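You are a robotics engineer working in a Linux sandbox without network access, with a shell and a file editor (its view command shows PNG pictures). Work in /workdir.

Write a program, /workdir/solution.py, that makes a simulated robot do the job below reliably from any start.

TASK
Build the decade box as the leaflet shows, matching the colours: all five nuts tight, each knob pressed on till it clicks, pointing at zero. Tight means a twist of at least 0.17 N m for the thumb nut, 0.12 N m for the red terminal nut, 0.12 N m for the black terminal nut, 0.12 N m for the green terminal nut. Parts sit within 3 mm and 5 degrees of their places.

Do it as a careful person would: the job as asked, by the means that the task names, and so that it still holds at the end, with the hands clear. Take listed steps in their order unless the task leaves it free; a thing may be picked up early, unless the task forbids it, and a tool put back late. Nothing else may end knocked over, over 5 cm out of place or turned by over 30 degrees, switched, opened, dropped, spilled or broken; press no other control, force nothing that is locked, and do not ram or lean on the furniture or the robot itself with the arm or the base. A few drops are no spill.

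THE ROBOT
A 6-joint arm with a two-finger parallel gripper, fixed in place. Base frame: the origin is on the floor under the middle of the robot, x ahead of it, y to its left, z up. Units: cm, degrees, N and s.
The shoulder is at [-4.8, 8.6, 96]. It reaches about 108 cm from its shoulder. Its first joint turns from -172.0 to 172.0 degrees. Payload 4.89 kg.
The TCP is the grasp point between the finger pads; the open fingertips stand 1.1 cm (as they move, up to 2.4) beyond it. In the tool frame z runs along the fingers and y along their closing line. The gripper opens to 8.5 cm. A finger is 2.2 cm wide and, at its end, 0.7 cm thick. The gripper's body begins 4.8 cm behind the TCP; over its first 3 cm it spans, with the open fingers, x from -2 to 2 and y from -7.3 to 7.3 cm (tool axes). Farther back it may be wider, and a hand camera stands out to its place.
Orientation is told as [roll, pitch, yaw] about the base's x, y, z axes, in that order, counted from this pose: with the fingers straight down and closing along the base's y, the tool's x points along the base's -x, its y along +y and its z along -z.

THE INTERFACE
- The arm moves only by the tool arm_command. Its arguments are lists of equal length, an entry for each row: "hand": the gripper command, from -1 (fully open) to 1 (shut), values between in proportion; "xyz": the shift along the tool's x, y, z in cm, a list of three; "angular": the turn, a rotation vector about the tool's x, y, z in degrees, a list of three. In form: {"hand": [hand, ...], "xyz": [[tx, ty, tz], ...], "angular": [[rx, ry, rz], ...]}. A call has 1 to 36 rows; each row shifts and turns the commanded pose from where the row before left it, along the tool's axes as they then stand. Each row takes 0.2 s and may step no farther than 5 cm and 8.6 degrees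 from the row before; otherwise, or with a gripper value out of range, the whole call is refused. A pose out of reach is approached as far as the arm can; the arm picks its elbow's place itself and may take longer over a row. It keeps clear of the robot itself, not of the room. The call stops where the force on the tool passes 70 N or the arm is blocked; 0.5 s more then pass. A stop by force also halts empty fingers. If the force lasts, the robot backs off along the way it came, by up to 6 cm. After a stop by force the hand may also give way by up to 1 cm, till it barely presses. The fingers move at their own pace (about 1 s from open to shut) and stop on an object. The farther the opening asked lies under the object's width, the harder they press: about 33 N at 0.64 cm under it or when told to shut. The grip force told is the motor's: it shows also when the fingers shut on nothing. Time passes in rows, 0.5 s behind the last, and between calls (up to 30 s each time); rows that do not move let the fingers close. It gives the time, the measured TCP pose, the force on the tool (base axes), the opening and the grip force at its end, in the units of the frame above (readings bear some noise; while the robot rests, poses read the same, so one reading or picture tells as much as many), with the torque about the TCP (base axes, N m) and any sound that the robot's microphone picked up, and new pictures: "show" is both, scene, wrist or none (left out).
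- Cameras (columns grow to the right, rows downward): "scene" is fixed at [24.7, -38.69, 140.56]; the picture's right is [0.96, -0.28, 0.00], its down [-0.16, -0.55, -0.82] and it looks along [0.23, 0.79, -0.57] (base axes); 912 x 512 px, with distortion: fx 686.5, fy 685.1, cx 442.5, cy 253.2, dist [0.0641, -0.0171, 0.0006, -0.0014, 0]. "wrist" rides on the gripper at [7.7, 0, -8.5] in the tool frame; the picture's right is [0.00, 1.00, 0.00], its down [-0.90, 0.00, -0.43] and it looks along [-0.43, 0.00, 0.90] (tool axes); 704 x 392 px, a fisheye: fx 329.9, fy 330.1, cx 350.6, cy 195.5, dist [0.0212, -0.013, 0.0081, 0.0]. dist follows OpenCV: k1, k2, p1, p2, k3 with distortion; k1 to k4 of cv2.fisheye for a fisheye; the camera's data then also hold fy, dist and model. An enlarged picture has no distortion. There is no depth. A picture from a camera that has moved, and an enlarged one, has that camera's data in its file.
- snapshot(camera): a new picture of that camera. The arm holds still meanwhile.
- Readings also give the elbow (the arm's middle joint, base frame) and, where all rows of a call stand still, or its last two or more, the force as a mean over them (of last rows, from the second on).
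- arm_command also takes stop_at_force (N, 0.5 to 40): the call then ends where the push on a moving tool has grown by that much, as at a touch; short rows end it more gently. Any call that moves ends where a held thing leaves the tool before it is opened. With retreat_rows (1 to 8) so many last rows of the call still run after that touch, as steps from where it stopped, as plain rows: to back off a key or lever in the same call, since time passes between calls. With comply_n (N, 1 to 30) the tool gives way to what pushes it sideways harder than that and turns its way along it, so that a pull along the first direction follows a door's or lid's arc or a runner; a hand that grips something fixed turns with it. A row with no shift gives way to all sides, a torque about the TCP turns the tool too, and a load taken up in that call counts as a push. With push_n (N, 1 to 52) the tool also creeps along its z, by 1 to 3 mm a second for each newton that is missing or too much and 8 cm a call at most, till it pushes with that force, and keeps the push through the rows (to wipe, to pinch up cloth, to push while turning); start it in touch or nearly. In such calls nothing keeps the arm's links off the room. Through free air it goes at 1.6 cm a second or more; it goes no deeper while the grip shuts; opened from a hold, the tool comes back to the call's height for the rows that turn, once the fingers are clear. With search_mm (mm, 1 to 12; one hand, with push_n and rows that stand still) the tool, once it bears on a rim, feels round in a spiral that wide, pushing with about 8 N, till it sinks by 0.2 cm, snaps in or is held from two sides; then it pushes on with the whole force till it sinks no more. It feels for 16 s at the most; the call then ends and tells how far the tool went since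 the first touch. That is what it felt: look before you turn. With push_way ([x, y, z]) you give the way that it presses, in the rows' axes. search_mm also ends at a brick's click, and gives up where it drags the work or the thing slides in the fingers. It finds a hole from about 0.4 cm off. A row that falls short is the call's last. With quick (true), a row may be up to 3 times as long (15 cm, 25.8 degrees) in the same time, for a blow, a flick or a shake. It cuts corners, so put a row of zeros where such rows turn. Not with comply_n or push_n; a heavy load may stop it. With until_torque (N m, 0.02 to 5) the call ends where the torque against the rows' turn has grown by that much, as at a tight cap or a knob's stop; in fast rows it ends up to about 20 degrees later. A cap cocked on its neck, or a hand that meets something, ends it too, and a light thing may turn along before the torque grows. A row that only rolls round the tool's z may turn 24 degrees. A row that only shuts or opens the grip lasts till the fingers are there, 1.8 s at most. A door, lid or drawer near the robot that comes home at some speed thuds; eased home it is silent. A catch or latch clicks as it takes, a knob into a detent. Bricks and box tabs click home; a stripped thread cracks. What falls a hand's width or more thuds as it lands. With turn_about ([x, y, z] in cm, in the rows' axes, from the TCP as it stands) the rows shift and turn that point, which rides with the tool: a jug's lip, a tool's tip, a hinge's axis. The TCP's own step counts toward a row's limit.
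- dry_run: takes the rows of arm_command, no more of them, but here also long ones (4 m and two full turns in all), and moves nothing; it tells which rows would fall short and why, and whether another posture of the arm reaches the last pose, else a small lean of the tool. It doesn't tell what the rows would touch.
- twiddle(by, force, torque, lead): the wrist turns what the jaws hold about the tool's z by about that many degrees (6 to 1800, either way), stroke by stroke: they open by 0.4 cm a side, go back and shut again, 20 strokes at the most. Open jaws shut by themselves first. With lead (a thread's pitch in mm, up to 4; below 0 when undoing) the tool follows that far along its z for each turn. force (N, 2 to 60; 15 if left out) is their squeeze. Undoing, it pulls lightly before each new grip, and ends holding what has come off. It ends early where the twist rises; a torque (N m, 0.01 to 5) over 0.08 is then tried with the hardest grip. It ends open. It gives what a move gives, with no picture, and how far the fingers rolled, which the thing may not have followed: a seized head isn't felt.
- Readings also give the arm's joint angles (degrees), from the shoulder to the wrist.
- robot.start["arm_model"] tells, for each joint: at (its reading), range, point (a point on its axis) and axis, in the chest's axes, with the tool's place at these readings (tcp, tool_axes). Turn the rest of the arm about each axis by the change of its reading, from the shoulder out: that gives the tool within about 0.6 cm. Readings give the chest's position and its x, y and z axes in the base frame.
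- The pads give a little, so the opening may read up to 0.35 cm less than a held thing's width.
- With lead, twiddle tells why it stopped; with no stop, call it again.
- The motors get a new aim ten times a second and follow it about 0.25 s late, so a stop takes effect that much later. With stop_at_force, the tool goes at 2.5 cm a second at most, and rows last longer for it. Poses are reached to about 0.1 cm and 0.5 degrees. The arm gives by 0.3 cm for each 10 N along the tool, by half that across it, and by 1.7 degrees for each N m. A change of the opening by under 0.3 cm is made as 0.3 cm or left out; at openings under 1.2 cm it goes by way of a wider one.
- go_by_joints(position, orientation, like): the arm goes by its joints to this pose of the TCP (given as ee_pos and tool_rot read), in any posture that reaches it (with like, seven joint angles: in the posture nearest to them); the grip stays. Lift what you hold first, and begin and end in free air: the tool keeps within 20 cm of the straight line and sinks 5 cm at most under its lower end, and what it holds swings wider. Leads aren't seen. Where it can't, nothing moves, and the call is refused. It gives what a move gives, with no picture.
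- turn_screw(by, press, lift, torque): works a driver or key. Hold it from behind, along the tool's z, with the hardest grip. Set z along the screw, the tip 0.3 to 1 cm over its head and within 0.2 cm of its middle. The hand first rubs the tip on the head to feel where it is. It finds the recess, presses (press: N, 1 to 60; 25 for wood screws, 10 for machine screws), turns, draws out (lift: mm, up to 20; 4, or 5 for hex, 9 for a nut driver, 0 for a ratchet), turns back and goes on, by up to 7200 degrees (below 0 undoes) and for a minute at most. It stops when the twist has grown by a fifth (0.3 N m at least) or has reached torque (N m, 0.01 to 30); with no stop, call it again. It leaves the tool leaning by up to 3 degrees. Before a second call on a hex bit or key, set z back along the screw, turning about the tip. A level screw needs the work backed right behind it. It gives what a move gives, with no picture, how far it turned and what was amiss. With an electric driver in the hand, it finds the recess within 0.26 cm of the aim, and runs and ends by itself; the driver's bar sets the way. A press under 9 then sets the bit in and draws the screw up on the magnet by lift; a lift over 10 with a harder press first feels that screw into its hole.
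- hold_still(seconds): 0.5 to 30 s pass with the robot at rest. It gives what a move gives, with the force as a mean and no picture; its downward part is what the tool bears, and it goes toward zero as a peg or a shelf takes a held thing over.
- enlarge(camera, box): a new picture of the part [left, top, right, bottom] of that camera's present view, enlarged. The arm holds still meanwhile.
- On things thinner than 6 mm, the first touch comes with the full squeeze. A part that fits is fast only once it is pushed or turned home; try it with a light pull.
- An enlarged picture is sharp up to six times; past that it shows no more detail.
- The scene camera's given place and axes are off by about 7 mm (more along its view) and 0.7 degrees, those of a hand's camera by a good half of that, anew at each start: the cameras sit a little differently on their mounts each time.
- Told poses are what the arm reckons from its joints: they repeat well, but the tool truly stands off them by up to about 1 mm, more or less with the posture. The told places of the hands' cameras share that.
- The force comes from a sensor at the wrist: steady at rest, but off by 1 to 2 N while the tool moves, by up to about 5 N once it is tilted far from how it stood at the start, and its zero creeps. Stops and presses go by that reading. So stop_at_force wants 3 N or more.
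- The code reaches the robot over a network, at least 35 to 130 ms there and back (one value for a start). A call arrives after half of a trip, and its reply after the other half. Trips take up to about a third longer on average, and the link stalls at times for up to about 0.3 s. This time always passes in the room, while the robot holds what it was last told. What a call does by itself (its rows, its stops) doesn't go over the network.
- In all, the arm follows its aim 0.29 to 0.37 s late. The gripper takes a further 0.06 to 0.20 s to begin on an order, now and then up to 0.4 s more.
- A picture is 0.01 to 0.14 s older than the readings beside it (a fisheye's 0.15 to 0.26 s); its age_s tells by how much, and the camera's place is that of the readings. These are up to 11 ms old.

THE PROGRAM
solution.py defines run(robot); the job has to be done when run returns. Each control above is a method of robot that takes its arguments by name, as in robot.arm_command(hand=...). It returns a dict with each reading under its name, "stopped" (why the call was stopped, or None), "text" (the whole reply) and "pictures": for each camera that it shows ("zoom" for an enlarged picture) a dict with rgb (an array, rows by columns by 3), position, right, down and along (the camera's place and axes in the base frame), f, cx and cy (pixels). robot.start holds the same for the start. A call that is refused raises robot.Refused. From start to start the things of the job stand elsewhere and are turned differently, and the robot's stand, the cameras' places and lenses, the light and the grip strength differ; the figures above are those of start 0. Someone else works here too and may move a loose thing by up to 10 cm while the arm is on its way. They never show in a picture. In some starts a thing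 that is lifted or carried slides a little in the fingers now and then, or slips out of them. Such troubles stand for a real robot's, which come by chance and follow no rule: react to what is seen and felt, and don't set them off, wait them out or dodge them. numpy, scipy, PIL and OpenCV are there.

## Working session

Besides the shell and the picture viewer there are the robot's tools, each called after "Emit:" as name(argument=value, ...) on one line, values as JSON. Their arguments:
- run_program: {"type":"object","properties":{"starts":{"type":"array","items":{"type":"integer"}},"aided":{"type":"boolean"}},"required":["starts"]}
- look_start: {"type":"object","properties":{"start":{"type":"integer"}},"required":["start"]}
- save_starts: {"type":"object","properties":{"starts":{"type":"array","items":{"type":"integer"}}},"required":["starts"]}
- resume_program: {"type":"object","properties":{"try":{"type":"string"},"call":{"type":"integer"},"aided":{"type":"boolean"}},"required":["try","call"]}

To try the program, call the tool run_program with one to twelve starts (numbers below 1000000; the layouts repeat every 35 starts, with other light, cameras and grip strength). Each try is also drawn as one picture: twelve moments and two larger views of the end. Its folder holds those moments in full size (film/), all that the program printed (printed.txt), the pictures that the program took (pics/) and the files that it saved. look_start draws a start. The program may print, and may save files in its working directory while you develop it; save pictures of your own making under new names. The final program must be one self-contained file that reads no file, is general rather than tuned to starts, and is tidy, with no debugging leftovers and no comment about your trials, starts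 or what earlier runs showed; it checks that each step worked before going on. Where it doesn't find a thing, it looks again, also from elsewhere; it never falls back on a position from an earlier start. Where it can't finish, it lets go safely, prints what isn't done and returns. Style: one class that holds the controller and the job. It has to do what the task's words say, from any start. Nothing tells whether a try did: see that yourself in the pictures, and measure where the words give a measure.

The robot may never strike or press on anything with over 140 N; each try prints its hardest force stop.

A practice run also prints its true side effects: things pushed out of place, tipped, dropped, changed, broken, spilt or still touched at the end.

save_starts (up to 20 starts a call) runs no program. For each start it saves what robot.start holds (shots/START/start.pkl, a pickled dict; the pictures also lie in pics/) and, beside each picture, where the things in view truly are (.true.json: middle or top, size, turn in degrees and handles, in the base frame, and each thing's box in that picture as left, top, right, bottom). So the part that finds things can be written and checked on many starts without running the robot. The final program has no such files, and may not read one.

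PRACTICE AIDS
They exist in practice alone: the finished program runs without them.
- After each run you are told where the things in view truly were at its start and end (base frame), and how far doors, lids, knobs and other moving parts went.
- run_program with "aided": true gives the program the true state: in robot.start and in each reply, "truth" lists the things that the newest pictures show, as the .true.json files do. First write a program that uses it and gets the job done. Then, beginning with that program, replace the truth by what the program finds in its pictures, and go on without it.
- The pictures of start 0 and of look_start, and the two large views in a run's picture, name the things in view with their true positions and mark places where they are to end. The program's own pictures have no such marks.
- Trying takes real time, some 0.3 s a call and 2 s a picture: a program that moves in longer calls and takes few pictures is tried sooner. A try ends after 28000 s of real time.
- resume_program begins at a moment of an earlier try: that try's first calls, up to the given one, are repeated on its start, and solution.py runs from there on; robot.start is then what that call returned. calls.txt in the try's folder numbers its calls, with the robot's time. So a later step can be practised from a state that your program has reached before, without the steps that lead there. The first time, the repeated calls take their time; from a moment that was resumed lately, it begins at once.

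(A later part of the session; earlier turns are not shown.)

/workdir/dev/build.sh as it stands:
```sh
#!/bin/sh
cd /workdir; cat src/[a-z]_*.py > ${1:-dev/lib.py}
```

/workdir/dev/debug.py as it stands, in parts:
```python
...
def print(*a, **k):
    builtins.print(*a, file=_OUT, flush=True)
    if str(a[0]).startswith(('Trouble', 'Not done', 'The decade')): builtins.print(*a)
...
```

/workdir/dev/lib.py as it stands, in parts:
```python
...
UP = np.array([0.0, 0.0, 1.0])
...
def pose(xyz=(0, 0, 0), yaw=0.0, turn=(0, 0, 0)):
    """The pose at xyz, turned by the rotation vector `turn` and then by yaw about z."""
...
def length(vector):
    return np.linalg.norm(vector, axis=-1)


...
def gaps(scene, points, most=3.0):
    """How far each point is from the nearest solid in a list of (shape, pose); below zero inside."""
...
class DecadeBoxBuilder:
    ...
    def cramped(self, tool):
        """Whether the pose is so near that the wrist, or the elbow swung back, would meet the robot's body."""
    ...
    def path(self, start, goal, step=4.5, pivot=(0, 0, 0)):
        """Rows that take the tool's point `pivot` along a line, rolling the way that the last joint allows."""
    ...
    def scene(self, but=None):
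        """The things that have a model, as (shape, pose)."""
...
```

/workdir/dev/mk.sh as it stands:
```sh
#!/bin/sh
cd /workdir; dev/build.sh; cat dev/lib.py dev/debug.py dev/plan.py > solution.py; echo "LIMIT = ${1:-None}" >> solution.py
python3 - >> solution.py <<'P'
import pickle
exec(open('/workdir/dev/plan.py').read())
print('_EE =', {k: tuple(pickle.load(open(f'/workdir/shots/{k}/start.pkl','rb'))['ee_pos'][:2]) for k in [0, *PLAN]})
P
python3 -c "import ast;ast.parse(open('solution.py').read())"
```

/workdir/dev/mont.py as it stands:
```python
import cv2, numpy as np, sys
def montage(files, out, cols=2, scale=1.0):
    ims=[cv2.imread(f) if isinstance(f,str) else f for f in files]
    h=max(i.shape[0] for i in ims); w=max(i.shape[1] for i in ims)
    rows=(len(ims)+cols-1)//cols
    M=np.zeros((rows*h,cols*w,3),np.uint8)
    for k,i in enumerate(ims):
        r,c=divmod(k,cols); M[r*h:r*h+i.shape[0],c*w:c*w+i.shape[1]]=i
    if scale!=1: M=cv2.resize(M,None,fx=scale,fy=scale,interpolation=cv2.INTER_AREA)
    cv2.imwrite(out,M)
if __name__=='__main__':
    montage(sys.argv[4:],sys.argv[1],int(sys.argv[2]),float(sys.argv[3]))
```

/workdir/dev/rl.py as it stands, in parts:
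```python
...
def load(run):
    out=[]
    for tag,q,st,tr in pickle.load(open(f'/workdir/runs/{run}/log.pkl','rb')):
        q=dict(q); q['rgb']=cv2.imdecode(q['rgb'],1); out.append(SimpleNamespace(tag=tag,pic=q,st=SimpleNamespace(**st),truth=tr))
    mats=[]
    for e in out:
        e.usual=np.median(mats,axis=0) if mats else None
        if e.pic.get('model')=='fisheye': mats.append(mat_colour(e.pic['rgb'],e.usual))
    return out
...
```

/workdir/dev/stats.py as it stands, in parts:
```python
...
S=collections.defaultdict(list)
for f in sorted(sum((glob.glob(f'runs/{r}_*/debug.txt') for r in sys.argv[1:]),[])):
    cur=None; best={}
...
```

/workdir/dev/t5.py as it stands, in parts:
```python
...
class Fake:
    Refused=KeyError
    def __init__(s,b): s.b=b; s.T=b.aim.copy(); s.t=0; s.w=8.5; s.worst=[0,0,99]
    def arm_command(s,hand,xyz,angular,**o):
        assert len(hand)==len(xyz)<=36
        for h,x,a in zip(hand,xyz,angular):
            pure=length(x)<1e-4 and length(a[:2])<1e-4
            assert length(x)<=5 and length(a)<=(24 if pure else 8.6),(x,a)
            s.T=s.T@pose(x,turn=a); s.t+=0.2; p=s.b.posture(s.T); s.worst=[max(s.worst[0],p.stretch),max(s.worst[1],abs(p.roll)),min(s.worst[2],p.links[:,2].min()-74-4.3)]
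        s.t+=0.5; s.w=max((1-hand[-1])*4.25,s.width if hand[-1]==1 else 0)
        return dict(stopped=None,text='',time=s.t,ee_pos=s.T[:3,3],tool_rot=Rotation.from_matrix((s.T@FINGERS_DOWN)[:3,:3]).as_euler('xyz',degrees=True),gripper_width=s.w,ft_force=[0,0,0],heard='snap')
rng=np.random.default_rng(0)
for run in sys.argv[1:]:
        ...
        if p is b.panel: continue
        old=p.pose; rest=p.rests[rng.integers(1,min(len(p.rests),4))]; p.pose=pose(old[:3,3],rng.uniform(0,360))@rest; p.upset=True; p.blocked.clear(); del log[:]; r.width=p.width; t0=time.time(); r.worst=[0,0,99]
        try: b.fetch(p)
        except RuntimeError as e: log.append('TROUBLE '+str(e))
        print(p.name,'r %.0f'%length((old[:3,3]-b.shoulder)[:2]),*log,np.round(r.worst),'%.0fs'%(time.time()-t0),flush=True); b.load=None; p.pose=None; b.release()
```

```bash
cd /workdir/dev; python3 - <<'P'
s=open('t5.py').read()
s=s.replace("s.worst=[max(s.worst[0],p.stretch),max(s.worst[1],abs(p.roll)),min(s.worst[2],p.links[:,2].min()-74-4.3)]","s.worst=[max(s.worst[0],p.stretch),max(s.worst[1],abs(p.roll)),min(s.worst[2],p.links[:,2].min()-74-4.3),min(s.worst[3],p.stretch),s.worst[4]+s.b.cramped(s.T)]").replace("[0,0,99]","[0,0,99,99,0]")
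s=s.replace("old=p.pose; rest=","old=p.pose\n        if NEAR:\n            away=length((b.ground-b.shoulder)[...,:2]); cells=np.argwhere((ndimage.distance_transform_edt(b.bare)>7)&(away<NEAR)&(gaps(b.scene(p),b.ground+.5*UP,6)>3.5))\n            if len(cells): old=pose(b.ground[tuple(cells[rng.integers(len(cells))])])\n        rest=")
s=s.replace("rng=np.random.default_rng(0)","import os; NEAR=float(os.environ.get('NEAR',0))\nrng=np.random.default_rng(0)")
open('t5.py','w').write(s)
P
export OMP_NUM_THREADS=1; (NEAR=42 timeout 550 python3 t5.py 029_start1425 > /tmp/a.txt 2>&1 &) ; NEAR=44 timeout 550 python3 t5.py 029_start1431 029_start1413 > /tmp/b.txt 2>&1; sleep 5; cut -c1-260 /tmp/a.txt; echo; cut -c1-260 /tmp/b.txt
```

```text
red deck r 40 [tilt 92 slant 90 lean 2 crowd 0.00] put(92 lean 2 cr 0.00) [tilt 92 slant 50 lean 42 crowd 0.00] put(11 lean 39 cr 0.00) [tilt 0 slant 0 lean 0 crowd 0.00] [ 56. 146.  13.  24.   0.] 3s
yellow deck r 30 [tilt 92 slant 50 lean 42 crowd 0.00] put(11 lean 39 cr 0.00) [tilt 0 slant 0 lean 0 crowd 0.00] [ 43. 164.  16.  26.   0.] 2s
green deck r 34 [tilt 92 slant 90 lean 2 crowd 0.00] put(92 lean 2 cr 0.00) [tilt 92 slant 50 lean 42 crowd 0.00] put(11 lean 39 cr 0.00) [tilt 0 slant 0 lean 0 crowd 0.00] [ 52. 163.  16.  25.   0.] 3s
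blue deck r 35 [tilt 92 slant 50 lean 42 crowd 0.00] put(11 lean 39 cr 0.00) [tilt 0 slant 0 lean 0 crowd 0.00] [38. 50. 14. 24.  0.] 2s
brass thumb nut r 38 [tilt 180 slant 140 lean 40 crowd 0.00] put(101 lean 39 cr 0.00) [tilt 90 slant 50 lean 40 crowd 0.00] put(11 lean 39 cr 0.00) [tilt 0 slant 0 lean 0 crowd 0.00] [ 48. 116.  16.  25.   0.] 1s
brass thumb nut r 42 [tilt 180 slant 140 lean 40 crowd 0.00] put(101 lean 39 cr 0.00) [tilt 90 slant 50 lean 40 crowd 0.00] put(11 lean 39 cr 0.00) [tilt 0 slant 0 lean 0 crowd 0.00] [ 39. 131.  16.  26.   0.] 1s
red collar r 38 [tilt 90 slant 50 lean 40 crowd 0.00] put(11 lean 39 cr 0.00) [tilt 0 slant 0 lean 0 crowd 0.00] [ 43. 114.  16.  26.   0.] 1s
black collar r 39 [tilt 90 slant 50 lean 40 crowd 0.00] put(11 lean 39 cr 0.00) [tilt 0 slant 0 lean 0 crowd 0.00] [ 36. 145.  13.  25.   0.] 2s
green collar r 41 [tilt 90 slant 90 lean 0 crowd 0.00] put(90 lean 0 cr 0.00) [tilt 90 slant 50 lean 40 crowd 0.00] put(11 lean 39 cr 0.00) [tilt 0 slant 0 lean 0 crowd 0.00] [ 55. 120.  11.  26.   0.] 4s
red terminal nut r 36 [tilt 90 slant 90 lean 0 crowd 0.00] put(90 lean 0 cr 0.00) [tilt 90 slant 50 lean 40 crowd 0.00] put(11 lean 39 cr 0.00) [tilt 0 slant 0 lean 0 crowd 0.00] [36. 55. 13. 24.  0.] 4s
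black terminal nut r 34 [tilt 90 slant 50 lean 40 crowd 0.00] put(11 lean 39 cr 0.00) [tilt 0 slant 0 lean 0 crowd 0.00] [43. 54. 12. 24.  0.] 2s
green terminal nut r 42 [tilt 90 slant 50 lean 40 crowd 0.00] put(11 lean 39 cr 0.00) [tilt 0 slant 0 lean 0 crowd 0.00] [41. 54. 12. 25.  0.] 2s
red knob r 27 [tilt 180 slant 140 lean 40 crowd 0.00] put(101 lean 39 cr 0.00) [tilt 90 slant 50 lean 40 crowd 0.00] put(11 lean 39 cr 0.00) [tilt 0 slant 0 lean 0 crowd 0.00] [ 38. 108.  11.  24.   0.] 4s
yellow knob r 35 [tilt 180 slant 140 lean 40 crowd 0.00] put(101 lean 39 cr 0.00) [tilt 90 slant 50 lean 40 crowd 0.00] put(11 lean 39 cr 0.00) [tilt 0 slant 0 lean 0 crowd 0.00] [48. 49. 12. 23. 19.] 2s
green knob r 31 [tilt 180 slant 140 lean 40 crowd 0.00] put(101 lean 39 cr 0.00) [tilt 90 slant 50 lean 40 crowd 0.00] put(11 lean 39 cr 0.00) [tilt 0 slant 0 lean 0 crowd 0.00] [ 37. 107.  12.  25.   0.] 3s
blue knob r 41 [tilt 180 slant 140 lean 40 crowd 0.00] put(101 lean 39 cr 0.00) [tilt 90 slant 50 lean 40 crowd 0.00] put(11 lean 39 cr 0.00) [tilt 0 slant 0 lean 0 crowd 0.00] [50. 52. 10. 24.  0.] 3s

red deck r 43 [tilt 92 slant 90 lean 2 crowd 0.00] put(92 lean 2 cr 0.00) [tilt 92 slant 50 lean 42 crowd 0.00] put(11 lean 39 cr 0.00) [tilt 0 slant 0 lean 0 crowd 0.00] [ 50. 115.  16.  28.   0.] 2s
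yellow deck r 42 [tilt 92 slant 50 lean 42 crowd 0.06] put(11 lean 39 cr 0.00) [tilt 0 slant 0 lean 0 crowd 0.00] [ 42. 165.  16.  27.   0.] 1s
green deck r 38 [tilt 92 slant 50 lean 42 crowd 0.06] put(11 lean 39 cr 0.00) [tilt 0 slant 0 lean 0 crowd 0.00] [ 51. 167.  16.  26.   0.] 1s
blue deck r 42 [tilt 92 slant 50 lean 42 crowd 0.00] put(11 lean 39 cr 0.00) [tilt 0 slant 0 lean 0 crowd 0.00] [54. 45. 14. 25.  0.] 2s
brass thumb nut r 41 [tilt 180 slant 140 lean 40 crowd 0.00] put(101 lean 39 cr 0.00) [tilt 90 slant 50 lean 40 crowd 0.00] put(11 lean 39 cr 0.00) [tilt 0 slant 0 lean 0 crowd 0.00] [ 50. 160.  10.  24.   0.] 2s
brass thumb nut r 41 [tilt 180 slant 140 lean 40 crowd 0.00] put(101 lean 39 cr 0.00) [tilt 90 slant 50 lean 40 crowd 0.00] put(11 lean 39 cr 0.00) [tilt 0 slant 0 lean 0 crowd 0.00] [ 48. 163.   9.  24.   0.] 2s
red collar r 39 [tilt 90 slant 50 lean 40 crowd 0.01] put(11 lean 39 cr 0.00) [tilt 0 slant 0 lean 0 crowd 0.00] [ 44. 161.  16.  28.   0.] 1s
black collar r 43 [tilt 90 slant 50 lean 40 crowd 0.00] put(11 lean 39 cr 0.00) [tilt 0 slant 0 lean 0 crowd 0.00] [ 53. 122.  11.  26.   0.] 1s
green collar r 44 [tilt 90 slant 50 lean 40 crowd 0.00] put(11 lean 39 cr 0.00) [tilt 0 slant 0 lean 0 crowd 0.00] [54. 42. 11. 26.  0.] 1s
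red terminal nut r 38 [tilt 90 slant 90 lean 0 crowd 0.00] put(90 lean 0 cr 0.00) [tilt 90 slant 50 lean 40 crowd 0.00] put(11 lean 39 cr 0.00) [tilt 0 slant 0 lean 0 crowd 0.00] [40. 52. 12. 24. 20.] 1s
black terminal nut r 39 [tilt 90 slant 50 lean 40 crowd 0.00] put(11 lean 39 cr 0.00) [tilt 0 slant 0 lean 0 crowd 0.00] [ 43. 118.  16.  27.   0.] 1s
green terminal nut r 39 [tilt 90 slant 50 lean 40 crowd 0.00] put(11 lean 39 cr 0.00) [tilt 0 slant 0 lean 0 crowd 0.00] [ 36. 143.  14.  26.   0.] 2s
red knob r 41 [tilt 180 slant 140 lean 40 crowd 0.00] put(101 lean 39 cr 0.00) [tilt 90 slant 50 lean 40 crowd 0.01] put(11 lean 39 cr 0.00) [tilt 0 slant 0 lean 0 crowd 0.00] [ 37. 131.  15.  24.   0.] 1s
yellow knob r 41 [tilt 180 slant 140 lean 40 crowd 0.00] put(101 lean 39 cr 0.01) [tilt 90 slant 50 lean 40 crowd 0.00] put(11 lean 39 cr 0.00) [tilt 0 slant 0 lean 0 crowd 0.00] [ 49. 146.  14.  23.   0.] 2s
green knob r 39 [tilt 180 slant 140 lean 40 crowd 0.00] put(101 lean 39 cr 0.00) [tilt 90 slant 50 lean 40 crowd 0.00] put(11 lean 39 cr 0.00) [tilt 0 slant 0 lean 0 crowd 0.00] [ 49. 156.  12.  24.   6.] 2s
blue knob r 43 [tilt 180 slant 140 lean 40 crowd 0.00] put(101 lean 39 cr 0.00) [tilt 90 slant 50 lean 40 crowd 0.04] put(11 lean 39 cr 0.00) [tilt 0 slant 0 lean 0 crowd 0.00] [ 49. 156.  11.  34.   0.] 3s
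red deck r 35 [tilt 92 slant 50 lean 42 crowd 0.00] put(11 lean 39 cr 0.00) [tilt 0 slant 0 lean 0 crowd 0.00] [ 73. 106.  16.  24.   0.] 1s
yellow deck r 32 [tilt 92 slant 90 lean 2 crowd 0.00] put(92 lean 2 cr 0.00) [tilt 92 slant 50 lean 42 crowd 0.00] put(11 lean 39 cr 0.00) [tilt 0 slant 0 lean 0 crowd 0.00] [ 35. 128.  16.  17.   0.] 2s
green deck r 38 [tilt 92 slant 90 lean 2 crowd 0.00] put(92 lean 2 cr 0.00) [tilt 92 slant 50 lean 42 crowd 0.00] put(11 lean 39 cr 0.00) [tilt 0 slant 0 lean 0 crowd 0.00] [ 35. 130.  14.  23.   0.] 2s
blue deck r 31 [tilt 92 slant 50 lean 42 crowd 0.00] put(11 lean 39 cr 0.00) [tilt 0 slant 0 lean 0 crowd 0.00] [43. 81. 15. 26.  0.] 1s
brass thumb nut r 42 [tilt 180 slant 140 lean 40 crowd 0.00] put(101 lean 39 cr 0.00) [tilt 90 slant 50 lean 40 crowd 0.00] put(11 lean 39 cr 0.00) [tilt 0 slant 0 lean 0 crowd 0.00] [ 42. 118.  16.  27.   0.] 1s
brass thumb nut r 34 [tilt 90 slant 90 lean 0 crowd 0.00] put(90 lean 0 cr 0.00) [tilt 90 slant 50 lean 40 crowd 0.00] put(11 lean 39 cr 0.00) [tilt 0 slant 0 lean 0 crowd 0.00] [ 40. 144.  12.  21.   0.] 2s
red collar r 34 [tilt 90 slant 50 lean 40 crowd 0.00] put(11 lean 39 cr 0.00) [tilt 0 slant 0 lean 0 crowd 0.00] [ 35. 129.  16.  21.   0.] 1s
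black collar r 39 [tilt 90 slant 50 lean 40 crowd 0.00] put(11 lean 39 cr 0.00) [tilt 0 slant 0 lean 0 crowd 0.00] [ 44. 160.  12.  24.   0.] 1s
green collar r 33 [tilt 90 slant 50 lean 40 crowd 0.00] put(11 lean 39 cr 0.00) [tilt 0 slant 0 lean 0 crowd 0.00] [ 35. 126.  16.  30.   0.] 1s
red terminal nut r 39 [tilt 180 slant 140 lean 40 crowd 0.00] put(101 lean 39 cr 0.00) [tilt 90 slant 50 lean 40 crowd 0.00] put(11 lean 39 cr 0.00) [tilt 0 slant 0 lean 0 crowd 0.00] [ 45. 156.  12.  23.   0.] 2s
black terminal nut r 32 [tilt 180 slant 140 lean 40 crowd 0.00] put(101 lean 39 cr 0.00) [tilt 90 slant 50 lean 40 crowd 0.00] put(11 lean 39 cr 0.00) [tilt 0 slant 0 lean 0 crowd 0.00] [ 43. 147.  14.  24.   0.] 1s
green terminal nut r 34 [tilt 90 slant 50 lean 40 crowd 0.00] put(11 lean 39 cr 0.00) [tilt 0 slant 0 lean 0 crowd 0.00] [ 36. 156.  12.  24.   0.] 1s
red knob r 28 [tilt 90 slant 90 lean 5 crowd 0.00] put(90 lean 0 cr 0.00) [tilt 90 slant 50 lean 40 crowd 0.00] put(11 lean 39 cr 0.00) [tilt 0 slant 0 lean 0 crowd 0.00] [ 35. 140.  13.  17.   0.] 1s
yellow knob r 44 [tilt 90 slant 50 lean 40 crowd 0.00] put(11 lean 39 cr 0.00) [tilt 0 slant 0 lean 0 crowd 0.00] [ 35. 156.  13.  24.   0.] 1s
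green knob r 41 [tilt 180 slant 140 lean 40 crowd 0.00] put(101 lean 39 cr 0.00) [tilt 90 slant 50 lean 40 crowd 0.00] put(11 lean 39 cr 0.00) [tilt 0 slant 0 lean 0 crowd 0.00] [ 50. 157.  16.  24.   0.] 2s
blue knob r 38 [tilt 90 slant 90 lean 0 crowd 0.00] put(90 lean 0 cr 0.00) [tilt 90 slant 50 lean 40 crowd 0.00] put(11 lean 39 cr 0.00) [tilt 0 slant 0 lean 0 crowd 0.00] [ 49. 100.  16.  26.   0.] 2s
```

```bash
cd /workdir/dev; cat > _a.py <<'P'
from rl import *
import glob,os
for k in range(32):
    runs=[r for r in sorted(glob.glob('/workdir/runs/02[5-9]_start*')) if int(r.split('start')[1])%35==k and os.path.exists(r+'/log.pkl')]
    if not runs: continue
    for l in open(runs[-1]+'/debug.txt'):
        if l.startswith('   case'):
            parts=eval(l[l.index('[(') :]); 
            print(k,[(i,int(np.hypot(p[0]-6,p[1])),int(np.degrees(np.arctan2(p[1],p[0]-6)))) for i,(n,p) in enumerate(parts) if p and np.hypot(p[0]-6,p[1])<48]); break
P
python3 _a.py
```

```text
0 [(7, 39, 36), (9, 44, 44)]
1 [(8, 45, 15)]
2 [(8, 47, 37), (10, 45, 15)]
3 []
4 []
5 []
6 [(12, 45, 20)]
7 []
8 [(3, 42, 40), (9, 38, 47), (10, 42, 22), (12, 41, 29)]
9 []
10 []
11 [(7, 36, 29)]
12 [(10, 45, 38)]
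13 [(11, 43, 30), (12, 45, 14)]
14 [(10, 47, 19)]
15 [(10, 40, 27)]
16 []
17 [(8, 45, 32)]
18 []
19 []
20 []
21 [(8, 39, 27), (10, 45, 20), (12, 46, 29)]
22 [(1, 45, 44), (10, 44, 31)]
23 [(8, 44, 42), (9, 46, 49)]
24 [(10, 45, 17)]
25 [(1, 46, 54), (4, 43, 33), (7, 31, 15), (8, 46, 6), (10, 41, 11)]
26 [(10, 44, 15)]
27 [(8, 33, 15), (9, 40, 26), (10, 43, 46)]
28 [(9, 44, 18)]
29 []
30 []
31 [(1, 39, -54), (2, 45, -17), (7, 47, -73)]
```

```bash
cd /workdir; cat > dev/plan.py <<'P'
# part index: 0-3 decks, 4 panel, 5-6 thumb nuts, 7-9 collars, 10-12 terminal nuts, 13-16 knobs
PLAN = {31: {1: 0.0, 2: 0.0, 7: 0.0, 13: 0.0},
        25: {1: 0.0, 7: 0.05, 10: 0.0},
        8: {3: 0.0, 9: 0.0, 10: 0.0, 12: 0.0},
        27: {8: 0.0, 9: 0.0, 10: 0.0},
        22: {1: 0.0, 10: 0.0, 14: 0.1},
        11: {7: 0.0, 0: 0.0}}
DRAG = {}
P
dev/mk.sh; tail -2 solution.py | cut -c1-300; cp -r src dev/src_031
```

```text
LIMIT = None
_EE = {0: (23.8, 43.8), 31: (56.01, -2.01), 25: (34.36, 45.49), 8: (17.85, 42.09), 27: (51.16, 28.64), 22: (15.23, 53.34), 11: (14.24, 51.68)}
```

Emit:
run_program(starts=[31,25,8,27,22,11], aided=true)

```text
start 31: the program ran to its end; ended at 1372 s after 529 calls; force stops 0; side effects: none; picture: runs/031_start31/film.png
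truly, at the start (base frame, cm): steel case middle [53.8, -45.6, 77.3], turned -152.0 degrees; red switch deck middle [54.8, -22.6, 76.7], turned -20.0 degrees; yellow switch deck middle [28.7, -32.3, 76.7], turned -19.0 degrees; green switch deck middle [49.5, -13.6, 76.7], turned 143.0 degrees; blue switch deck middle [75.9, -35.8, 76.7], turned 26.0 degrees; dial panel middle [41.7, -33.7, 76.8], turned -134.0 degrees; red terminal collar middle [19.2, -45.2, 74.6], turned -64.0 degrees; black terminal collar middle [27.4, -56.3, 74.6], turned -52.0 degrees; green terminal collar middle [32.8, -54.3, 74.6], turned -169.0 degrees; thumb nut middle [48.2, -62.1, 74.8], turned 58.0 degrees; thumb nut middle [39.0, -66.6, 74.8], turned -158.0 degrees; red terminal nut middle [21.2, -51.1, 75.0], turned 23.0 degrees; black terminal nut middle [31.0, -49.7, 75.0], turned 135.0 degrees; green terminal nut middle [39.7, -58.8, 75.0], turned -142.0 degrees; red pointer knob middle [62.7, -23.3, 74.9], turned -157.0 degrees; yellow pointer knob middle [67.9, -34.9, 74.9], turned 51.0 degrees
truly, at the end (base frame, cm): steel case middle [53.7, -45.5, 77.3], turned -152.0 degrees; dial panel middle [53.7, -45.5, 79.8], turned -152.0 degrees; red terminal collar middle [55.9, -40.7, 79.2], turned -20.0 degrees; black terminal collar middle [52.3, -42.7, 79.2], turned -25.0 degrees; green terminal collar middle [48.6, -44.7, 79.2], turned -141.0 degrees; thumb nut middle [60.0, -38.0, 79.4], turned 44.0 degrees; thumb nut middle [44.0, -46.6, 79.4], turned 147.0 degrees; red terminal nut middle [55.9, -40.7, 80.9], turned 35.0 degrees; black terminal nut middle [52.2, -42.7, 80.9], turned 143.0 degrees; green terminal nut middle [48.5, -44.7, 80.9], turned -166.0 degrees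; red pointer knob middle [60.9, -44.1, 79.7], turned -154.0 degrees; yellow pointer knob middle [56.8, -46.3, 79.7], turned -152.0 degrees; green pointer knob middle [52.8, -48.5, 79.7], turned -154.0 degrees; blue pointer knob middle [48.8, -50.7, 79.7], turned -153.0 degrees; decade box leaflet middle [75.2, -61.4, 87.3], turned -126.0 degrees; panel rest middle [41.7, -33.7, 74.7], turned -134.0 degrees
Trouble INJECTED drop of yellow deck row 5 of 16 [ 28.799 -31.984  87.081]
Trouble: the yellow deck slipped out of the fingers.
Trouble INJECTED drop of green deck row 5 of 16 [ 49.362 -13.864  87.014]
Trouble: the green deck slipped out of the fingers.
Trouble INJECTED drop of red collar row 5 of 16 [ 19.291 -45.243  85.071]
Trouble: the red collar slipped out of the fingers.
Trouble INJECTED drop of red knob row 5 of 16 [ 62.759 -23.289  85.2  ]
Trouble: the red knob slipped out of the fingers.
The decade box is built.

start 25: the program ran to its end; ended at 1544 s after 626 calls; force stops 0; side effects: none; picture: runs/031_start25/film.png
truly, at the start (base frame, cm): steel case middle [58.9, 25.6, 77.3], turned -87.0 degrees; red switch deck middle [65.0, 42.4, 76.7], turned 82.0 degrees; yellow switch deck middle [33.1, 38.7, 76.7], turned -174.0 degrees; green switch deck middle [48.4, 45.1, 76.7], turned 29.0 degrees; blue switch deck middle [74.6, 51.0, 76.7], turned -12.0 degrees; dial panel middle [42.1, 23.8, 76.8], turned -93.0 degrees; red terminal collar middle [36.5, 8.2, 74.6], turned -50.0 degrees; black terminal collar middle [52.2, 5.0, 74.6], turned 159.0 degrees; green terminal collar middle [63.3, -0.1, 74.6], turned 109.0 degrees; thumb nut middle [67.1, 10.3, 74.8], turned 68.0 degrees; thumb nut middle [65.7, -5.9, 74.8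], turned 63.0 degrees; red terminal nut middle [46.6, 8.3, 75.0], turned 142.0 degrees; black terminal nut middle [60.1, 7.4, 75.0], turned 102.0 degrees; green terminal nut middle [57.7, 3.1, 75.0], turned 132.0 degrees; red pointer knob middle [45.6, 38.2, 74.9], turned -18.0 degrees; yellow pointer knob middle [55.9, 40.1, 74.9], turned 16.0 degrees
truly, at the end (base frame, cm): steel case middle [58.8, 25.6, 77.3], turned -87.0 degrees; dial panel middle [58.9, 25.5, 79.8], turned -87.0 degrees; red terminal collar middle [55.3, 29.6, 79.2], turned -22.0 degrees; black terminal collar middle [55.6, 25.4, 79.2], turned -169.0 degrees; green terminal collar middle [55.8, 21.2, 79.2], turned 143.0 degrees; thumb nut middle [54.7, 34.5, 79.4], turned 77.0 degrees; thumb nut middle [55.7, 16.3, 79.4], turned 71.0 degrees; red terminal nut middle [55.4, 29.6, 80.9], turned 160.0 degrees; black terminal nut middle [55.6, 25.4, 80.9], turned 112.0 degrees; green terminal nut middle [55.8, 21.2, 80.9], turned 145.0 degrees; red pointer knob middle [60.7, 32.6, 79.7], turned -86.0 degrees; yellow pointer knob middle [60.9, 28.0, 79.7], turned -86.0 degrees; green pointer knob middle [61.1, 23.3, 79.7], turned -87.0 degrees; blue pointer knob middle [61.4, 18.8, 79.7], turned -87.0 degrees; decade box leaflet middle [83.0, 17.8, 87.3], turned -87.0 degrees; panel rest middle [42.1, 23.8, 74.7], turned -93.0 degrees
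Trouble INJECTED drop of yellow deck row 5 of 16 [33.073 38.429 86.864]
Trouble: the yellow deck slipped out of the fingers.
Trouble: the yellow deck wouldn't go onto its place.
Trouble INJECTED drop of red collar row 6 of 17 [38.555 10.323 84.871]
Trouble: the red collar slipped out of the fingers.
Trouble INJECTED drop of red terminal nut row 5 of 16 [46.675  8.176 85.191]
Trouble: the red terminal nut slipped out of the fingers.
The decade box is built.

start 8: the program ran to its end; ended at 1572 s after 612 calls; force stops 0; side effects: none; picture: runs/031_start8/film.png
truly, at the start (base frame, cm): steel case middle [56.4, 42.8, 77.3], turned -89.0 degrees; red switch deck middle [59.7, 59.8, 76.7], turned -1.0 degrees; yellow switch deck middle [44.2, 58.1, 76.7], turned 161.0 degrees; green switch deck middle [66.4, 52.4, 76.7], turned 33.0 degrees; blue switch deck middle [38.8, 27.9, 76.7], turned 125.0 degrees; dial panel middle [42.1, 42.8, 76.8], turned -89.0 degrees; red terminal collar middle [64.2, 26.7, 74.6], turned 52.0 degrees; black terminal collar middle [57.6, 25.1, 74.6], turned -43.0 degrees; green terminal collar middle [32.2, 28.0, 74.6], turned -117.0 degrees; thumb nut middle [50.6, 22.1, 74.8], turned 80.0 degrees; thumb nut middle [68.4, 18.1, 74.8], turned -141.0 degrees; red terminal nut middle [45.0, 16.3, 75.0], turned -28.0 degrees; black terminal nut middle [61.2, 18.8, 75.0], turned 170.0 degrees; green terminal nut middle [41.9, 20.2, 75.0], turned -101.0 degrees; red pointer knob middle [51.5, 67.0, 74.9], turned -148.0 degrees; yellow pointer knob middle [71.4, 60.8, 74.9], turned 178.0 degrees
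truly, at the end (base frame, cm): steel case middle [56.2, 42.8, 77.3], turned -88.0 degrees; dial panel middle [56.3, 42.9, 79.8], turned -88.0 degrees; red terminal collar middle [52.9, 47.0, 79.2], turned 85.0 degrees; black terminal collar middle [53.1, 42.7, 79.2], turned -42.0 degrees; green terminal collar middle [53.2, 38.5, 79.2], turned -118.0 degrees; thumb nut middle [52.4, 51.8, 79.4], turned 32.0 degrees; thumb nut middle [52.9, 33.6, 79.4], turned -136.0 degrees; red terminal nut middle [52.9, 46.9, 80.9], turned -36.0 degrees; black terminal nut middle [53.0, 42.7, 80.9], turned -179.0 degrees; green terminal nut middle [53.2, 38.5, 80.9], turned -95.0 degrees; red pointer knob middle [58.3, 49.8, 79.7], turned -88.0 degrees; yellow pointer knob middle [58.4, 45.3, 79.7], turned -89.0 degrees; green pointer knob middle [58.6, 40.6, 79.7], turned -88.0 degrees; blue pointer knob middle [58.7, 36.0, 79.7], turned -88.0 degrees; panel rest middle [42.1, 42.8, 74.7], turned -89.0 degrees; decade box leaflet middle [84.9, 33.7, 87.3], turned -99.0 degrees
Trouble INJECTED drop of blue deck row 5 of 16 [38.617 27.715 86.974]
Trouble: the blue deck slipped out of the fingers.
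Trouble: the green collar isn't where it was.
Trouble INJECTED drop of green collar row 5 of 16 [33.151 36.024 84.891]
Trouble: the green collar slipped out of the fingers.
Trouble INJECTED drop of red terminal nut row 5 of 16 [45.019 16.205 85.341]
Trouble: the red terminal nut slipped out of the fingers.
Trouble INJECTED drop of green terminal nut row 5 of 16 [41.905 20.221 85.361]
Trouble: the green terminal nut slipped out of the fingers.
Trouble: the blue knob isn't where it was.
The decade box is built.

start 27: the program ran to its end; ended at 1367 s after 534 calls; force stops 0; side effects: none; picture: runs/031_start27/film.png
truly, at the start (base frame, cm): steel case middle [62.1, 39.5, 77.3], turned -93.0 degrees; red switch deck middle [41.5, 59.5, 76.7], turned 91.0 degrees; yellow switch deck middle [32.3, 55.1, 76.7], turned -24.0 degrees; green switch deck middle [65.9, 56.9, 76.7], turned -144.0 degrees; blue switch deck middle [59.4, 55.9, 76.7], turned -126.0 degrees; dial panel middle [45.9, 36.7, 76.8], turned -93.0 degrees; red terminal collar middle [32.0, 47.8, 74.6], turned 73.0 degrees; black terminal collar middle [38.5, 9.1, 74.6], turned 56.0 degrees; green terminal collar middle [41.9, 18.0, 74.6], turned 16.0 degrees; thumb nut middle [63.2, 21.8, 74.8], turned -108.0 degrees; thumb nut middle [64.9, 11.6, 74.8], turned 117.0 degrees; red terminal nut middle [36.5, 31.8, 75.0], turned 113.0 degrees; black terminal nut middle [56.3, 25.0, 75.0], turned 39.0 degrees; green terminal nut middle [51.4, 19.2, 75.0], turned 86.0 degrees; red pointer knob middle [54.1, 63.1, 74.9], turned -135.0 degrees; yellow pointer knob middle [63.6, 64.6, 74.9], turned -128.0 degrees
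truly, at the end (base frame, cm): steel case middle [62.0, 39.5, 77.3], turned -93.0 degrees; dial panel middle [62.1, 39.5, 79.8], turned -93.0 degrees; red terminal collar middle [59.1, 43.9, 79.2], turned 38.0 degrees; black terminal collar middle [58.8, 39.7, 79.2], turned 90.0 degrees; green terminal collar middle [58.6, 35.5, 79.2], turned 33.0 degrees; thumb nut middle [57.9, 30.6, 79.4], turned -99.0 degrees; thumb nut middle [58.9, 48.8, 79.4], turned 127.0 degrees; red terminal nut middle [59.1, 43.9, 80.9], turned 88.0 degrees; black terminal nut middle [58.8, 39.7, 80.9], turned 48.0 degrees; green terminal nut middle [58.6, 35.5, 80.9], turned 66.0 degrees; red pointer knob middle [64.7, 46.3, 79.7], turned -94.0 degrees; yellow pointer knob middle [64.4, 41.7, 79.7], turned -94.0 degrees; green pointer knob middle [64.2, 37.2, 79.7], turned -93.0 degrees; blue pointer knob middle [63.9, 32.6, 79.7], turned -93.0 degrees; decade box leaflet middle [86.1, 37.7, 87.3], turned -86.0 degrees; panel rest middle [45.9, 36.7, 74.7], turned -93.0 degrees
Trouble INJECTED drop of black collar row 5 of 16 [38.499  9.114 84.881]
Trouble: the black collar slipped out of the fingers.
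Trouble INJECTED drop of green collar row 5 of 16 [41.868 18.022 84.801]
Trouble: the green collar slipped out of the fingers.
Trouble INJECTED drop of red terminal nut row 5 of 16 [36.522 31.773 85.262]
Trouble: the red terminal nut slipped out of the fingers.
Trouble: the green knob points another way than it seemed to.
The decade box is built.

start 22: the program ran to its end; ended at 1345 s after 528 calls; force stops 0; side effects: none; picture: runs/031_start22/film.png
truly, at the start (base frame, cm): steel case middle [63.2, 41.7, 77.3], turned -84.0 degrees; red switch deck middle [38.6, 55.0, 76.7], turned 59.0 degrees; yellow switch deck middle [38.2, 32.2, 76.7], turned 178.0 degrees; green switch deck middle [69.8, 59.8, 76.7], turned -53.0 degrees; blue switch deck middle [39.0, 46.1, 76.7], turned -24.0 degrees; dial panel middle [48.6, 40.8, 76.8], turned -89.0 degrees; red terminal collar middle [62.8, 18.7, 74.6], turned -94.0 degrees; black terminal collar middle [55.1, 21.8, 74.6], turned 8.0 degrees; green terminal collar middle [72.8, 11.3, 74.6], turned -61.0 degrees; thumb nut middle [68.0, 25.1, 74.8], turned -171.0 degrees; thumb nut middle [76.7, 34.5, 74.8], turned 101.0 degrees; red terminal nut middle [44.3, 23.2, 75.0], turned -129.0 degrees; black terminal nut middle [57.6, 13.3, 75.0], turned -154.0 degrees; green terminal nut middle [63.1, 24.8, 75.0], turned 110.0 degrees; red pointer knob middle [50.6, 55.3, 74.9], turned -27.0 degrees; yellow pointer knob middle [58.7, 59.1, 74.9], turned -7.0 degrees
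truly, at the end (base frame, cm): steel case middle [63.1, 41.6, 77.3], turned -84.0 degrees; dial panel middle [63.2, 41.7, 79.8], turned -85.0 degrees; red terminal collar middle [59.5, 45.5, 79.2], turned -60.0 degrees; black terminal collar middle [59.9, 41.4, 79.2], turned 12.0 degrees; green terminal collar middle [60.3, 37.1, 79.2], turned -24.0 degrees; thumb nut middle [60.4, 32.2, 79.4], turned 139.0 degrees; thumb nut middle [58.6, 50.4, 79.4], turned 65.0 degrees; red terminal nut middle [59.5, 45.5, 80.9], turned -152.0 degrees; black terminal nut middle [59.9, 41.3, 80.9], turned -138.0 degrees; green terminal nut middle [60.3, 37.2, 80.9], turned 94.0 degrees; red pointer knob middle [64.7, 48.8, 79.7], turned -83.0 degrees; yellow pointer knob middle [65.1, 44.2, 79.7], turned -86.0 degrees; green pointer knob middle [65.5, 39.6, 79.7], turned -84.0 degrees; blue pointer knob middle [66.0, 35.0, 79.7], turned -84.0 degrees; panel rest middle [48.6, 40.8, 74.7], turned -89.0 degrees; decade box leaflet middle [90.6, 39.5, 87.3], turned -86.0 degrees
Trouble: the yellow deck isn't where it was.
Trouble INJECTED drop of yellow deck row 5 of 16 [38.316 26.015 87.051]
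Trouble: the yellow deck slipped out of the fingers.
Trouble INJECTED drop of red terminal nut row 5 of 16 [44.337 23.236 85.431]
Trouble: the red terminal nut slipped out of the fingers.
Trouble INJECTED drop of yellow knob row 6 of 17 [59.821 56.882 85.141]
Trouble: the yellow knob slipped out of the fingers.
The decade box is built.

start 11: the program ran to its end; ended at 1374 s after 492 calls; force stops 0; side effects: none; picture: runs/031_start11/film.png
truly, at the start (base frame, cm): steel case middle [64.1, 44.0, 77.3], turned -89.0 degrees; red switch deck middle [38.8, 47.4, 76.7], turned 98.0 degrees; yellow switch deck middle [61.9, 59.9, 76.7], turned -18.0 degrees; green switch deck middle [45.3, 69.7, 76.7], turned 3.0 degrees; blue switch deck middle [74.3, 58.7, 76.7], turned 104.0 degrees; dial panel middle [50.3, 49.0, 76.8], turned -85.0 degrees; red terminal collar middle [37.4, 18.2, 74.6], turned -99.0 degrees; black terminal collar middle [61.1, 25.2, 74.6], turned -51.0 degrees; green terminal collar middle [74.3, 52.9, 74.6], turned -24.0 degrees; thumb nut middle [75.2, 38.9, 74.8], turned 84.0 degrees; thumb nut middle [71.8, 27.1, 74.8], turned 151.0 degrees; red terminal nut middle [47.1, 33.7, 75.0], turned 111.0 degrees; black terminal nut middle [74.1, 20.8, 75.0], turned 116.0 degrees; green terminal nut middle [49.7, 26.8, 75.0], turned 120.0 degrees; red pointer knob middle [50.9, 67.4, 74.9], turned 61.0 degrees; yellow pointer knob middle [70.6, 66.8, 74.9], turned -158.0 degrees
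truly, at the end (base frame, cm): steel case middle [64.0, 44.0, 77.3], turned -90.0 degrees; dial panel middle [64.0, 44.0, 79.8], turned -90.0 degrees; red terminal collar middle [60.8, 48.2, 79.2], turned -87.0 degrees; black terminal collar middle [60.8, 44.0, 79.2], turned -51.0 degrees; green terminal collar middle [60.8, 39.8, 79.2], turned -24.0 degrees; thumb nut middle [60.4, 53.1, 79.4], turned 5.0 degrees; thumb nut middle [60.4, 34.9, 79.4], turned 99.0 degrees; red terminal nut middle [60.8, 48.2, 80.9], turned 92.0 degrees; black terminal nut middle [60.8, 44.0, 80.9], turned 70.0 degrees; green terminal nut middle [60.8, 39.8, 80.9], turned 71.0 degrees; red pointer knob middle [66.1, 50.9, 79.7], turned -89.0 degrees; yellow pointer knob middle [66.2, 46.3, 79.7], turned -90.0 degrees; green pointer knob middle [66.2, 41.7, 79.7], turned -88.0 degrees; blue pointer knob middle [66.2, 37.1, 79.7], turned -90.0 degrees; panel rest middle [50.3, 49.0, 74.7], turned -85.0 degrees; decade box leaflet middle [89.5, 43.1, 87.3], turned -86.0 degrees
Trouble INJECTED drop of red deck row 5 of 16 [38.494 47.363 86.968]
Trouble: the red deck slipped out of the fingers.
Trouble INJECTED drop of red collar row 5 of 16 [37.441 18.184 84.971]
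Trouble: the red collar slipped out of the fingers.
The decade box is built.
```

```bash
cd /workdir; grep -n "Trouble" runs/031_start25/debug.txt | head -5; awk '/Trouble: the yellow deck slipped/{f=1} f{print} /install green deck/{exit}' runs/031_start25/debug.txt | cut -c1-210 | head -130
```

```text
85:Trouble INJECTED drop of yellow deck row 5 of 16 [33.073 38.429 86.864]
86:Trouble: the yellow deck slipped out of the fingers.
149:Trouble: the yellow deck wouldn't go onto its place.
385:Trouble INJECTED drop of red collar row 6 of 17 [38.555 10.323 84.871]
386:Trouble: the red collar slipped out of the fingers.
Trouble: the yellow deck slipped out of the fingers.
  take_stock yellow deck t 114.6 #41
  survey  t 117.0 #43
   case [58.785 25.466 73.931] -87.5330136790143 [('yellow deck', [34.1, 38.3]), ('green deck', [48.1, 45.3]), ('blue deck', [74.5, 51.2]), ('white panel', [42.1, 23.7]), ('brass thumb nut', [67.0, 10.2]), ('br
      TRUE yellow switch deck [36.9, 38.8, 75.4] 3.0 92 [73.9, 77.0]
install yellow deck t 134.5 #49
  pick yellow deck t 134.5 #49
  inspect yellow deck t 134.5 #49
      think [36.797 38.798 75.392] tilt 91 heading 4
      TRUE yellow switch deck [36.9, 38.8, 75.4] 3.0 92 [73.9, 77.0]
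    grasp [37.679 38.826 76.967] yaw -175 lean 11 detours 1.5 w 2.18 crowd 0.07 stretch 42.8 roll -144 0.3s
    held [-3.434 -0.     1.588] w 2.12 g 40.6
  put_down  t 193.0 #59
    place [33.1   45.11  75.448] tilt 92 lean 10 0.8s
    #62 arm_command t 202.8 [36.36, 46.55, 76.91] [9.6, -2.1, -160.1] F [1.0, -0.2, 0.0] Tz 0.02 w 2.12 g 40.8   stopped in row 12: the force on the tool changed by as much as was asked
  pick yellow deck t 206.2 #64
  inspect yellow deck t 206.2 #64
      think [35.499 46.309 75.353] tilt 92 heading 20
      TRUE yellow switch deck [35.6, 46.4, 75.4] 19.0 92 [73.8, 77.0]
    grasp [37.691 46.712 76.617] yaw -160 lean 42 detours 1.0 w 2.18 crowd 0.00 stretch 61.6 roll -167 0.1s
    held [-2.897  0.     4.153] w 2.2 g 40.4
  put_down  t 237.7 #74
    place [34.421 47.552 74.158] tilt 11 lean 39 0.5s
    #77 arm_command t 250.5 [34.21, 47.44, 79.26] [-0.4, 38.8, -159.5] F [0.3, 0.8, 0.8] Tz -0.02 w 2.2 g 40.9   stopped in row 13: the force on the tool changed by as much as was asked
  pick yellow deck t 253.4 #79
  inspect yellow deck t 253.4 #79
      think [34.137 47.524 76.586] tilt 0 heading 0
      TRUE yellow switch deck [34.5, 48.0, 76.7] -164.0 0 [74.0, 79.3]
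    grasp [34.477 47.619 78.749] yaw 161 lean 0 detours 0.0 w 2.18 crowd 0.00 stretch 44.4 roll -116 0.7s
    held [-0.066  0.     4.819] w 2.2 g 40.5
  lower_onto yellow deck t 286.4 #89
      fit measure_case 35 [-0.027  0.092 -0.134] [0.   0.   0.08] share 0.86 753
      fit measure_case 35 [-0.027  0.092 -0.134] [0.   0.   0.08] share 0.85 752
      fit measure_load 36 [ 0.142  0.094 -0.056] [-0.84  0.47  0.  ] share 0.84 245
      fit measure_load 36 [ 0.141  0.095 -0.055] [-0.84  0.49  0.2 ] share 0.84 244
      TRUE yellow switch deck [59.3, 29.3, 84.9] -177.0 0 [82.2, 87.6]
      think [59.    28.794 84.744] yaw -87.3 tilt 0.9
    settled [-0.097 -0.069  0.045] [-0.23  0.29 -0.35] t 300.4
    #98 arm_command t 302.2 [60.8, 28.12, 79.96] [0.0, 0.9, 147.1] F [0.8, -0.3, 0.2] Tz 0.01 w 2.2 g 40.8   stopped in row 6: the force on the tool changed by as much as was asked
    settled [ 0.033 -0.019  0.004] [0.18 0.   0.15] t 307.3
    #102 arm_command t 308.9 [60.91, 27.96, 79.94] [0.0, 1.4, 147.6] F [0.6, -0.3, -0.1] Tz 0.02 w 2.2 g 40.7   stopped in row 5: the force on the tool changed by as much as was asked
    settled [ 0.046 -0.018  0.038] [-0.29  0.21  0.15] t 315.6
    #107 arm_command t 317.2 [60.74, 28.08, 79.96] [0.0, 0.9, 147.6] F [0.8, -0.2, 0.1] Tz 0.01 w 2.2 g 40.6   stopped in row 5: the force on the tool changed by as much as was asked
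    settled [ 0.001 -0.012 -0.075] [-0.29  0.21  0.15] t 318.9
    #109 arm_command t 320.7 [60.79, 27.93, 79.92] [0.0, 0.9, 147.6] F [0.4, -0.3, 0.7] Tz 0.0 w 2.2 g 40.7   stopped in row 6: the force on the tool changed by as much as was asked
    settled [-0.027  0.    -0.055] [-0.29  0.21  0.15] t 322.4
    #111 arm_command t 324.0 [60.9, 28.17, 79.93] [0.0, 0.9, 147.6] F [0.6, -0.3, 0.1] Tz 0.01 w 2.2 g 41.2   stopped in row 5: the force on the tool changed by as much as was asked
      fit measure_case 37 [ 0.037 -0.007 -0.127] [0.   0.   0.04] share 0.87 751
      fit measure_case 37 [ 0.037 -0.007 -0.127] [0.   0.   0.04] share 0.87 751
      fit measure_load 38 [ 0.016  0.002 -0.001] [-0.07 -0.06  0.  ] share 0.86 246
      fit measure_load 38 [ 0.011  0.001 -0.006] [-0.04 -0.03  0.42] share 0.84 246
      TRUE yellow switch deck [59.2, 29.5, 84.8] -177.0 1 [82.1, 87.5]
      think [58.96  28.92  84.704] yaw -87.3 tilt 0.5
    settled [ 0.041  0.014 -0.034] [-0.22 -0.19  0.01] t 335.8
    #120 arm_command t 337.4 [60.84, 28.01, 79.95] [0.2, 1.2, 147.5] F [0.9, -0.5, 0.3] Tz 0.01 w 2.2 g 41.0   stopped in row 5: the force on the tool changed by as much as was asked
    settled [ 0.015 -0.036 -0.037] [-0.22 -0.19  0.01] t 339.0
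    #122 arm_command t 340.6 [60.94, 27.97, 79.95] [0.2, 1.2, 147.5] F [0.7, -0.5, 0.6] Tz 0.01 w 2.2 g 40.9   stopped in row 5: the force on the tool changed by as much as was asked
    settled [ 0.019 -0.001 -0.002] [0.06 0.22 0.02] t 345.7
    #126 arm_command t 347.3 [60.72, 28.06, 79.95] [-0.2, 1.2, 147.5] F [0.3, 0.0, 0.1] Tz 0.01 w 2.2 g 41.0   stopped in row 5: the force on the tool changed by as much as was asked
    settled [-0.016  0.004  0.055] [0.06 0.22 0.02] t 349.0
    #128 arm_command t 350.8 [60.73, 27.93, 79.95] [-0.3, 1.2, 147.5] F [0.8, -0.1, 0.6] Tz 0.01 w 2.2 g 41.1   stopped in row 6: the force on the tool changed by as much as was asked
    settled [-0.003  0.024 -0.055] [0.06 0.22 0.02] t 352.5
    #130 arm_command t 354.3 [60.91, 28.12, 79.93] [-0.3, 1.2, 147.5] F [0.5, -0.4, 0.4] Tz 0.01 w 2.2 g 40.7   stopped in row 6: the force on the tool changed by as much as was asked
Trouble: the yellow deck wouldn't go onto its place.
  take_stock yellow deck t 354.3 #130
  put_down  t 354.3 #130
    place [67.894 40.106 73.931] tilt 0 lean 1 1.1s
    #133 arm_command t 365.0 [67.83, 40.22, 78.75] [-0.1, 1.3, 154.9] F [0.7, 0.0, 0.5] Tz 0.02 w 2.2 g 40.7   stopped in row 14: the force on the tool changed by as much as was asked
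  survey  t 371.2 #137
   case [58.783 25.466 73.931] -87.42889616833918 [('yellow deck', [67.8, 40.1]), ('green deck', [48.1, 45.3]), ('blue deck', [74.5, 51.2]), ('white panel', [42.1, 23.7]), ('brass thumb nut', [66.9, 10.2]), ('b
install yellow deck t 389.9 #143
  pick yellow deck t 389.9 #143
  inspect yellow deck t 389.9 #143
      think [67.831 40.536 76.586] tilt 0 heading 0
      TRUE yellow switch deck [67.8, 40.5, 76.7] -169.0 0 [74.0, 79.3]
    grasp [67.897 40.19  78.749] yaw 66 lean 0 detours 0.0 w 2.18 crowd 0.00 stretch 63.0 roll -43 0.8s
    held [ 0.033 -0.     4.879] w 2.2 g 40.8
  lower_onto yellow deck t 451.2 #153
      fit measure_case 48 [-0.024  0.098 -0.13 ] [ 0.    0.   -0.01] share 0.85 756
      fit measure_case 48 [-0.024  0.098 -0.13 ] [ 0.    0.   -0.01] share 0.85 756
      fit measure_load 49 [ 0.113  0.067 -0.06 ] [-0.86  0.55 -0.  ] share 0.84 250
      fit measure_load 49 [ 0.114  0.067 -0.06 ] [-0.87  0.54 -0.22] share 0.85 250
      TRUE yellow switch deck [58.9, 29.0, 84.8] -88.0 0 [82.2, 87.5]
      think [58.944 28.805 84.681] yaw -87.6 tilt 0.9
    settled [ 0.035 -0.018  0.032] [-0.26  0.01 -0.12] t 461.2
    #160 arm_command t 463.6 [60.79, 28.03, 79.53] [0.0, 0.8, 147.5] F [1.2, -0.4, 0.7] Tz 0.03 w 2.2 g 41.1   stopped in row 9: the force on the tool changed by as much as was asked
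    foot [ 0.024 -0.028  0.662]
      fit measure_case 50 [ 0.033 -0.056 -0.163] [ 0.    0.   -0.02] share 0.79 711
      fit measure_case 50 [ 0.033 -0.056 -0.163] [ 0.    0.   -0.02] share 0.78 710
      fit seen_at_place 51 [ 0.02   0.058 -0.014] [ 0.    0.   -0.91] share 0.91 179
      TRUE yellow switch deck [60.6, 28.0, 77.4] -87.0 0 [74.7, 80.0]
install green deck t 466.6 #164
```

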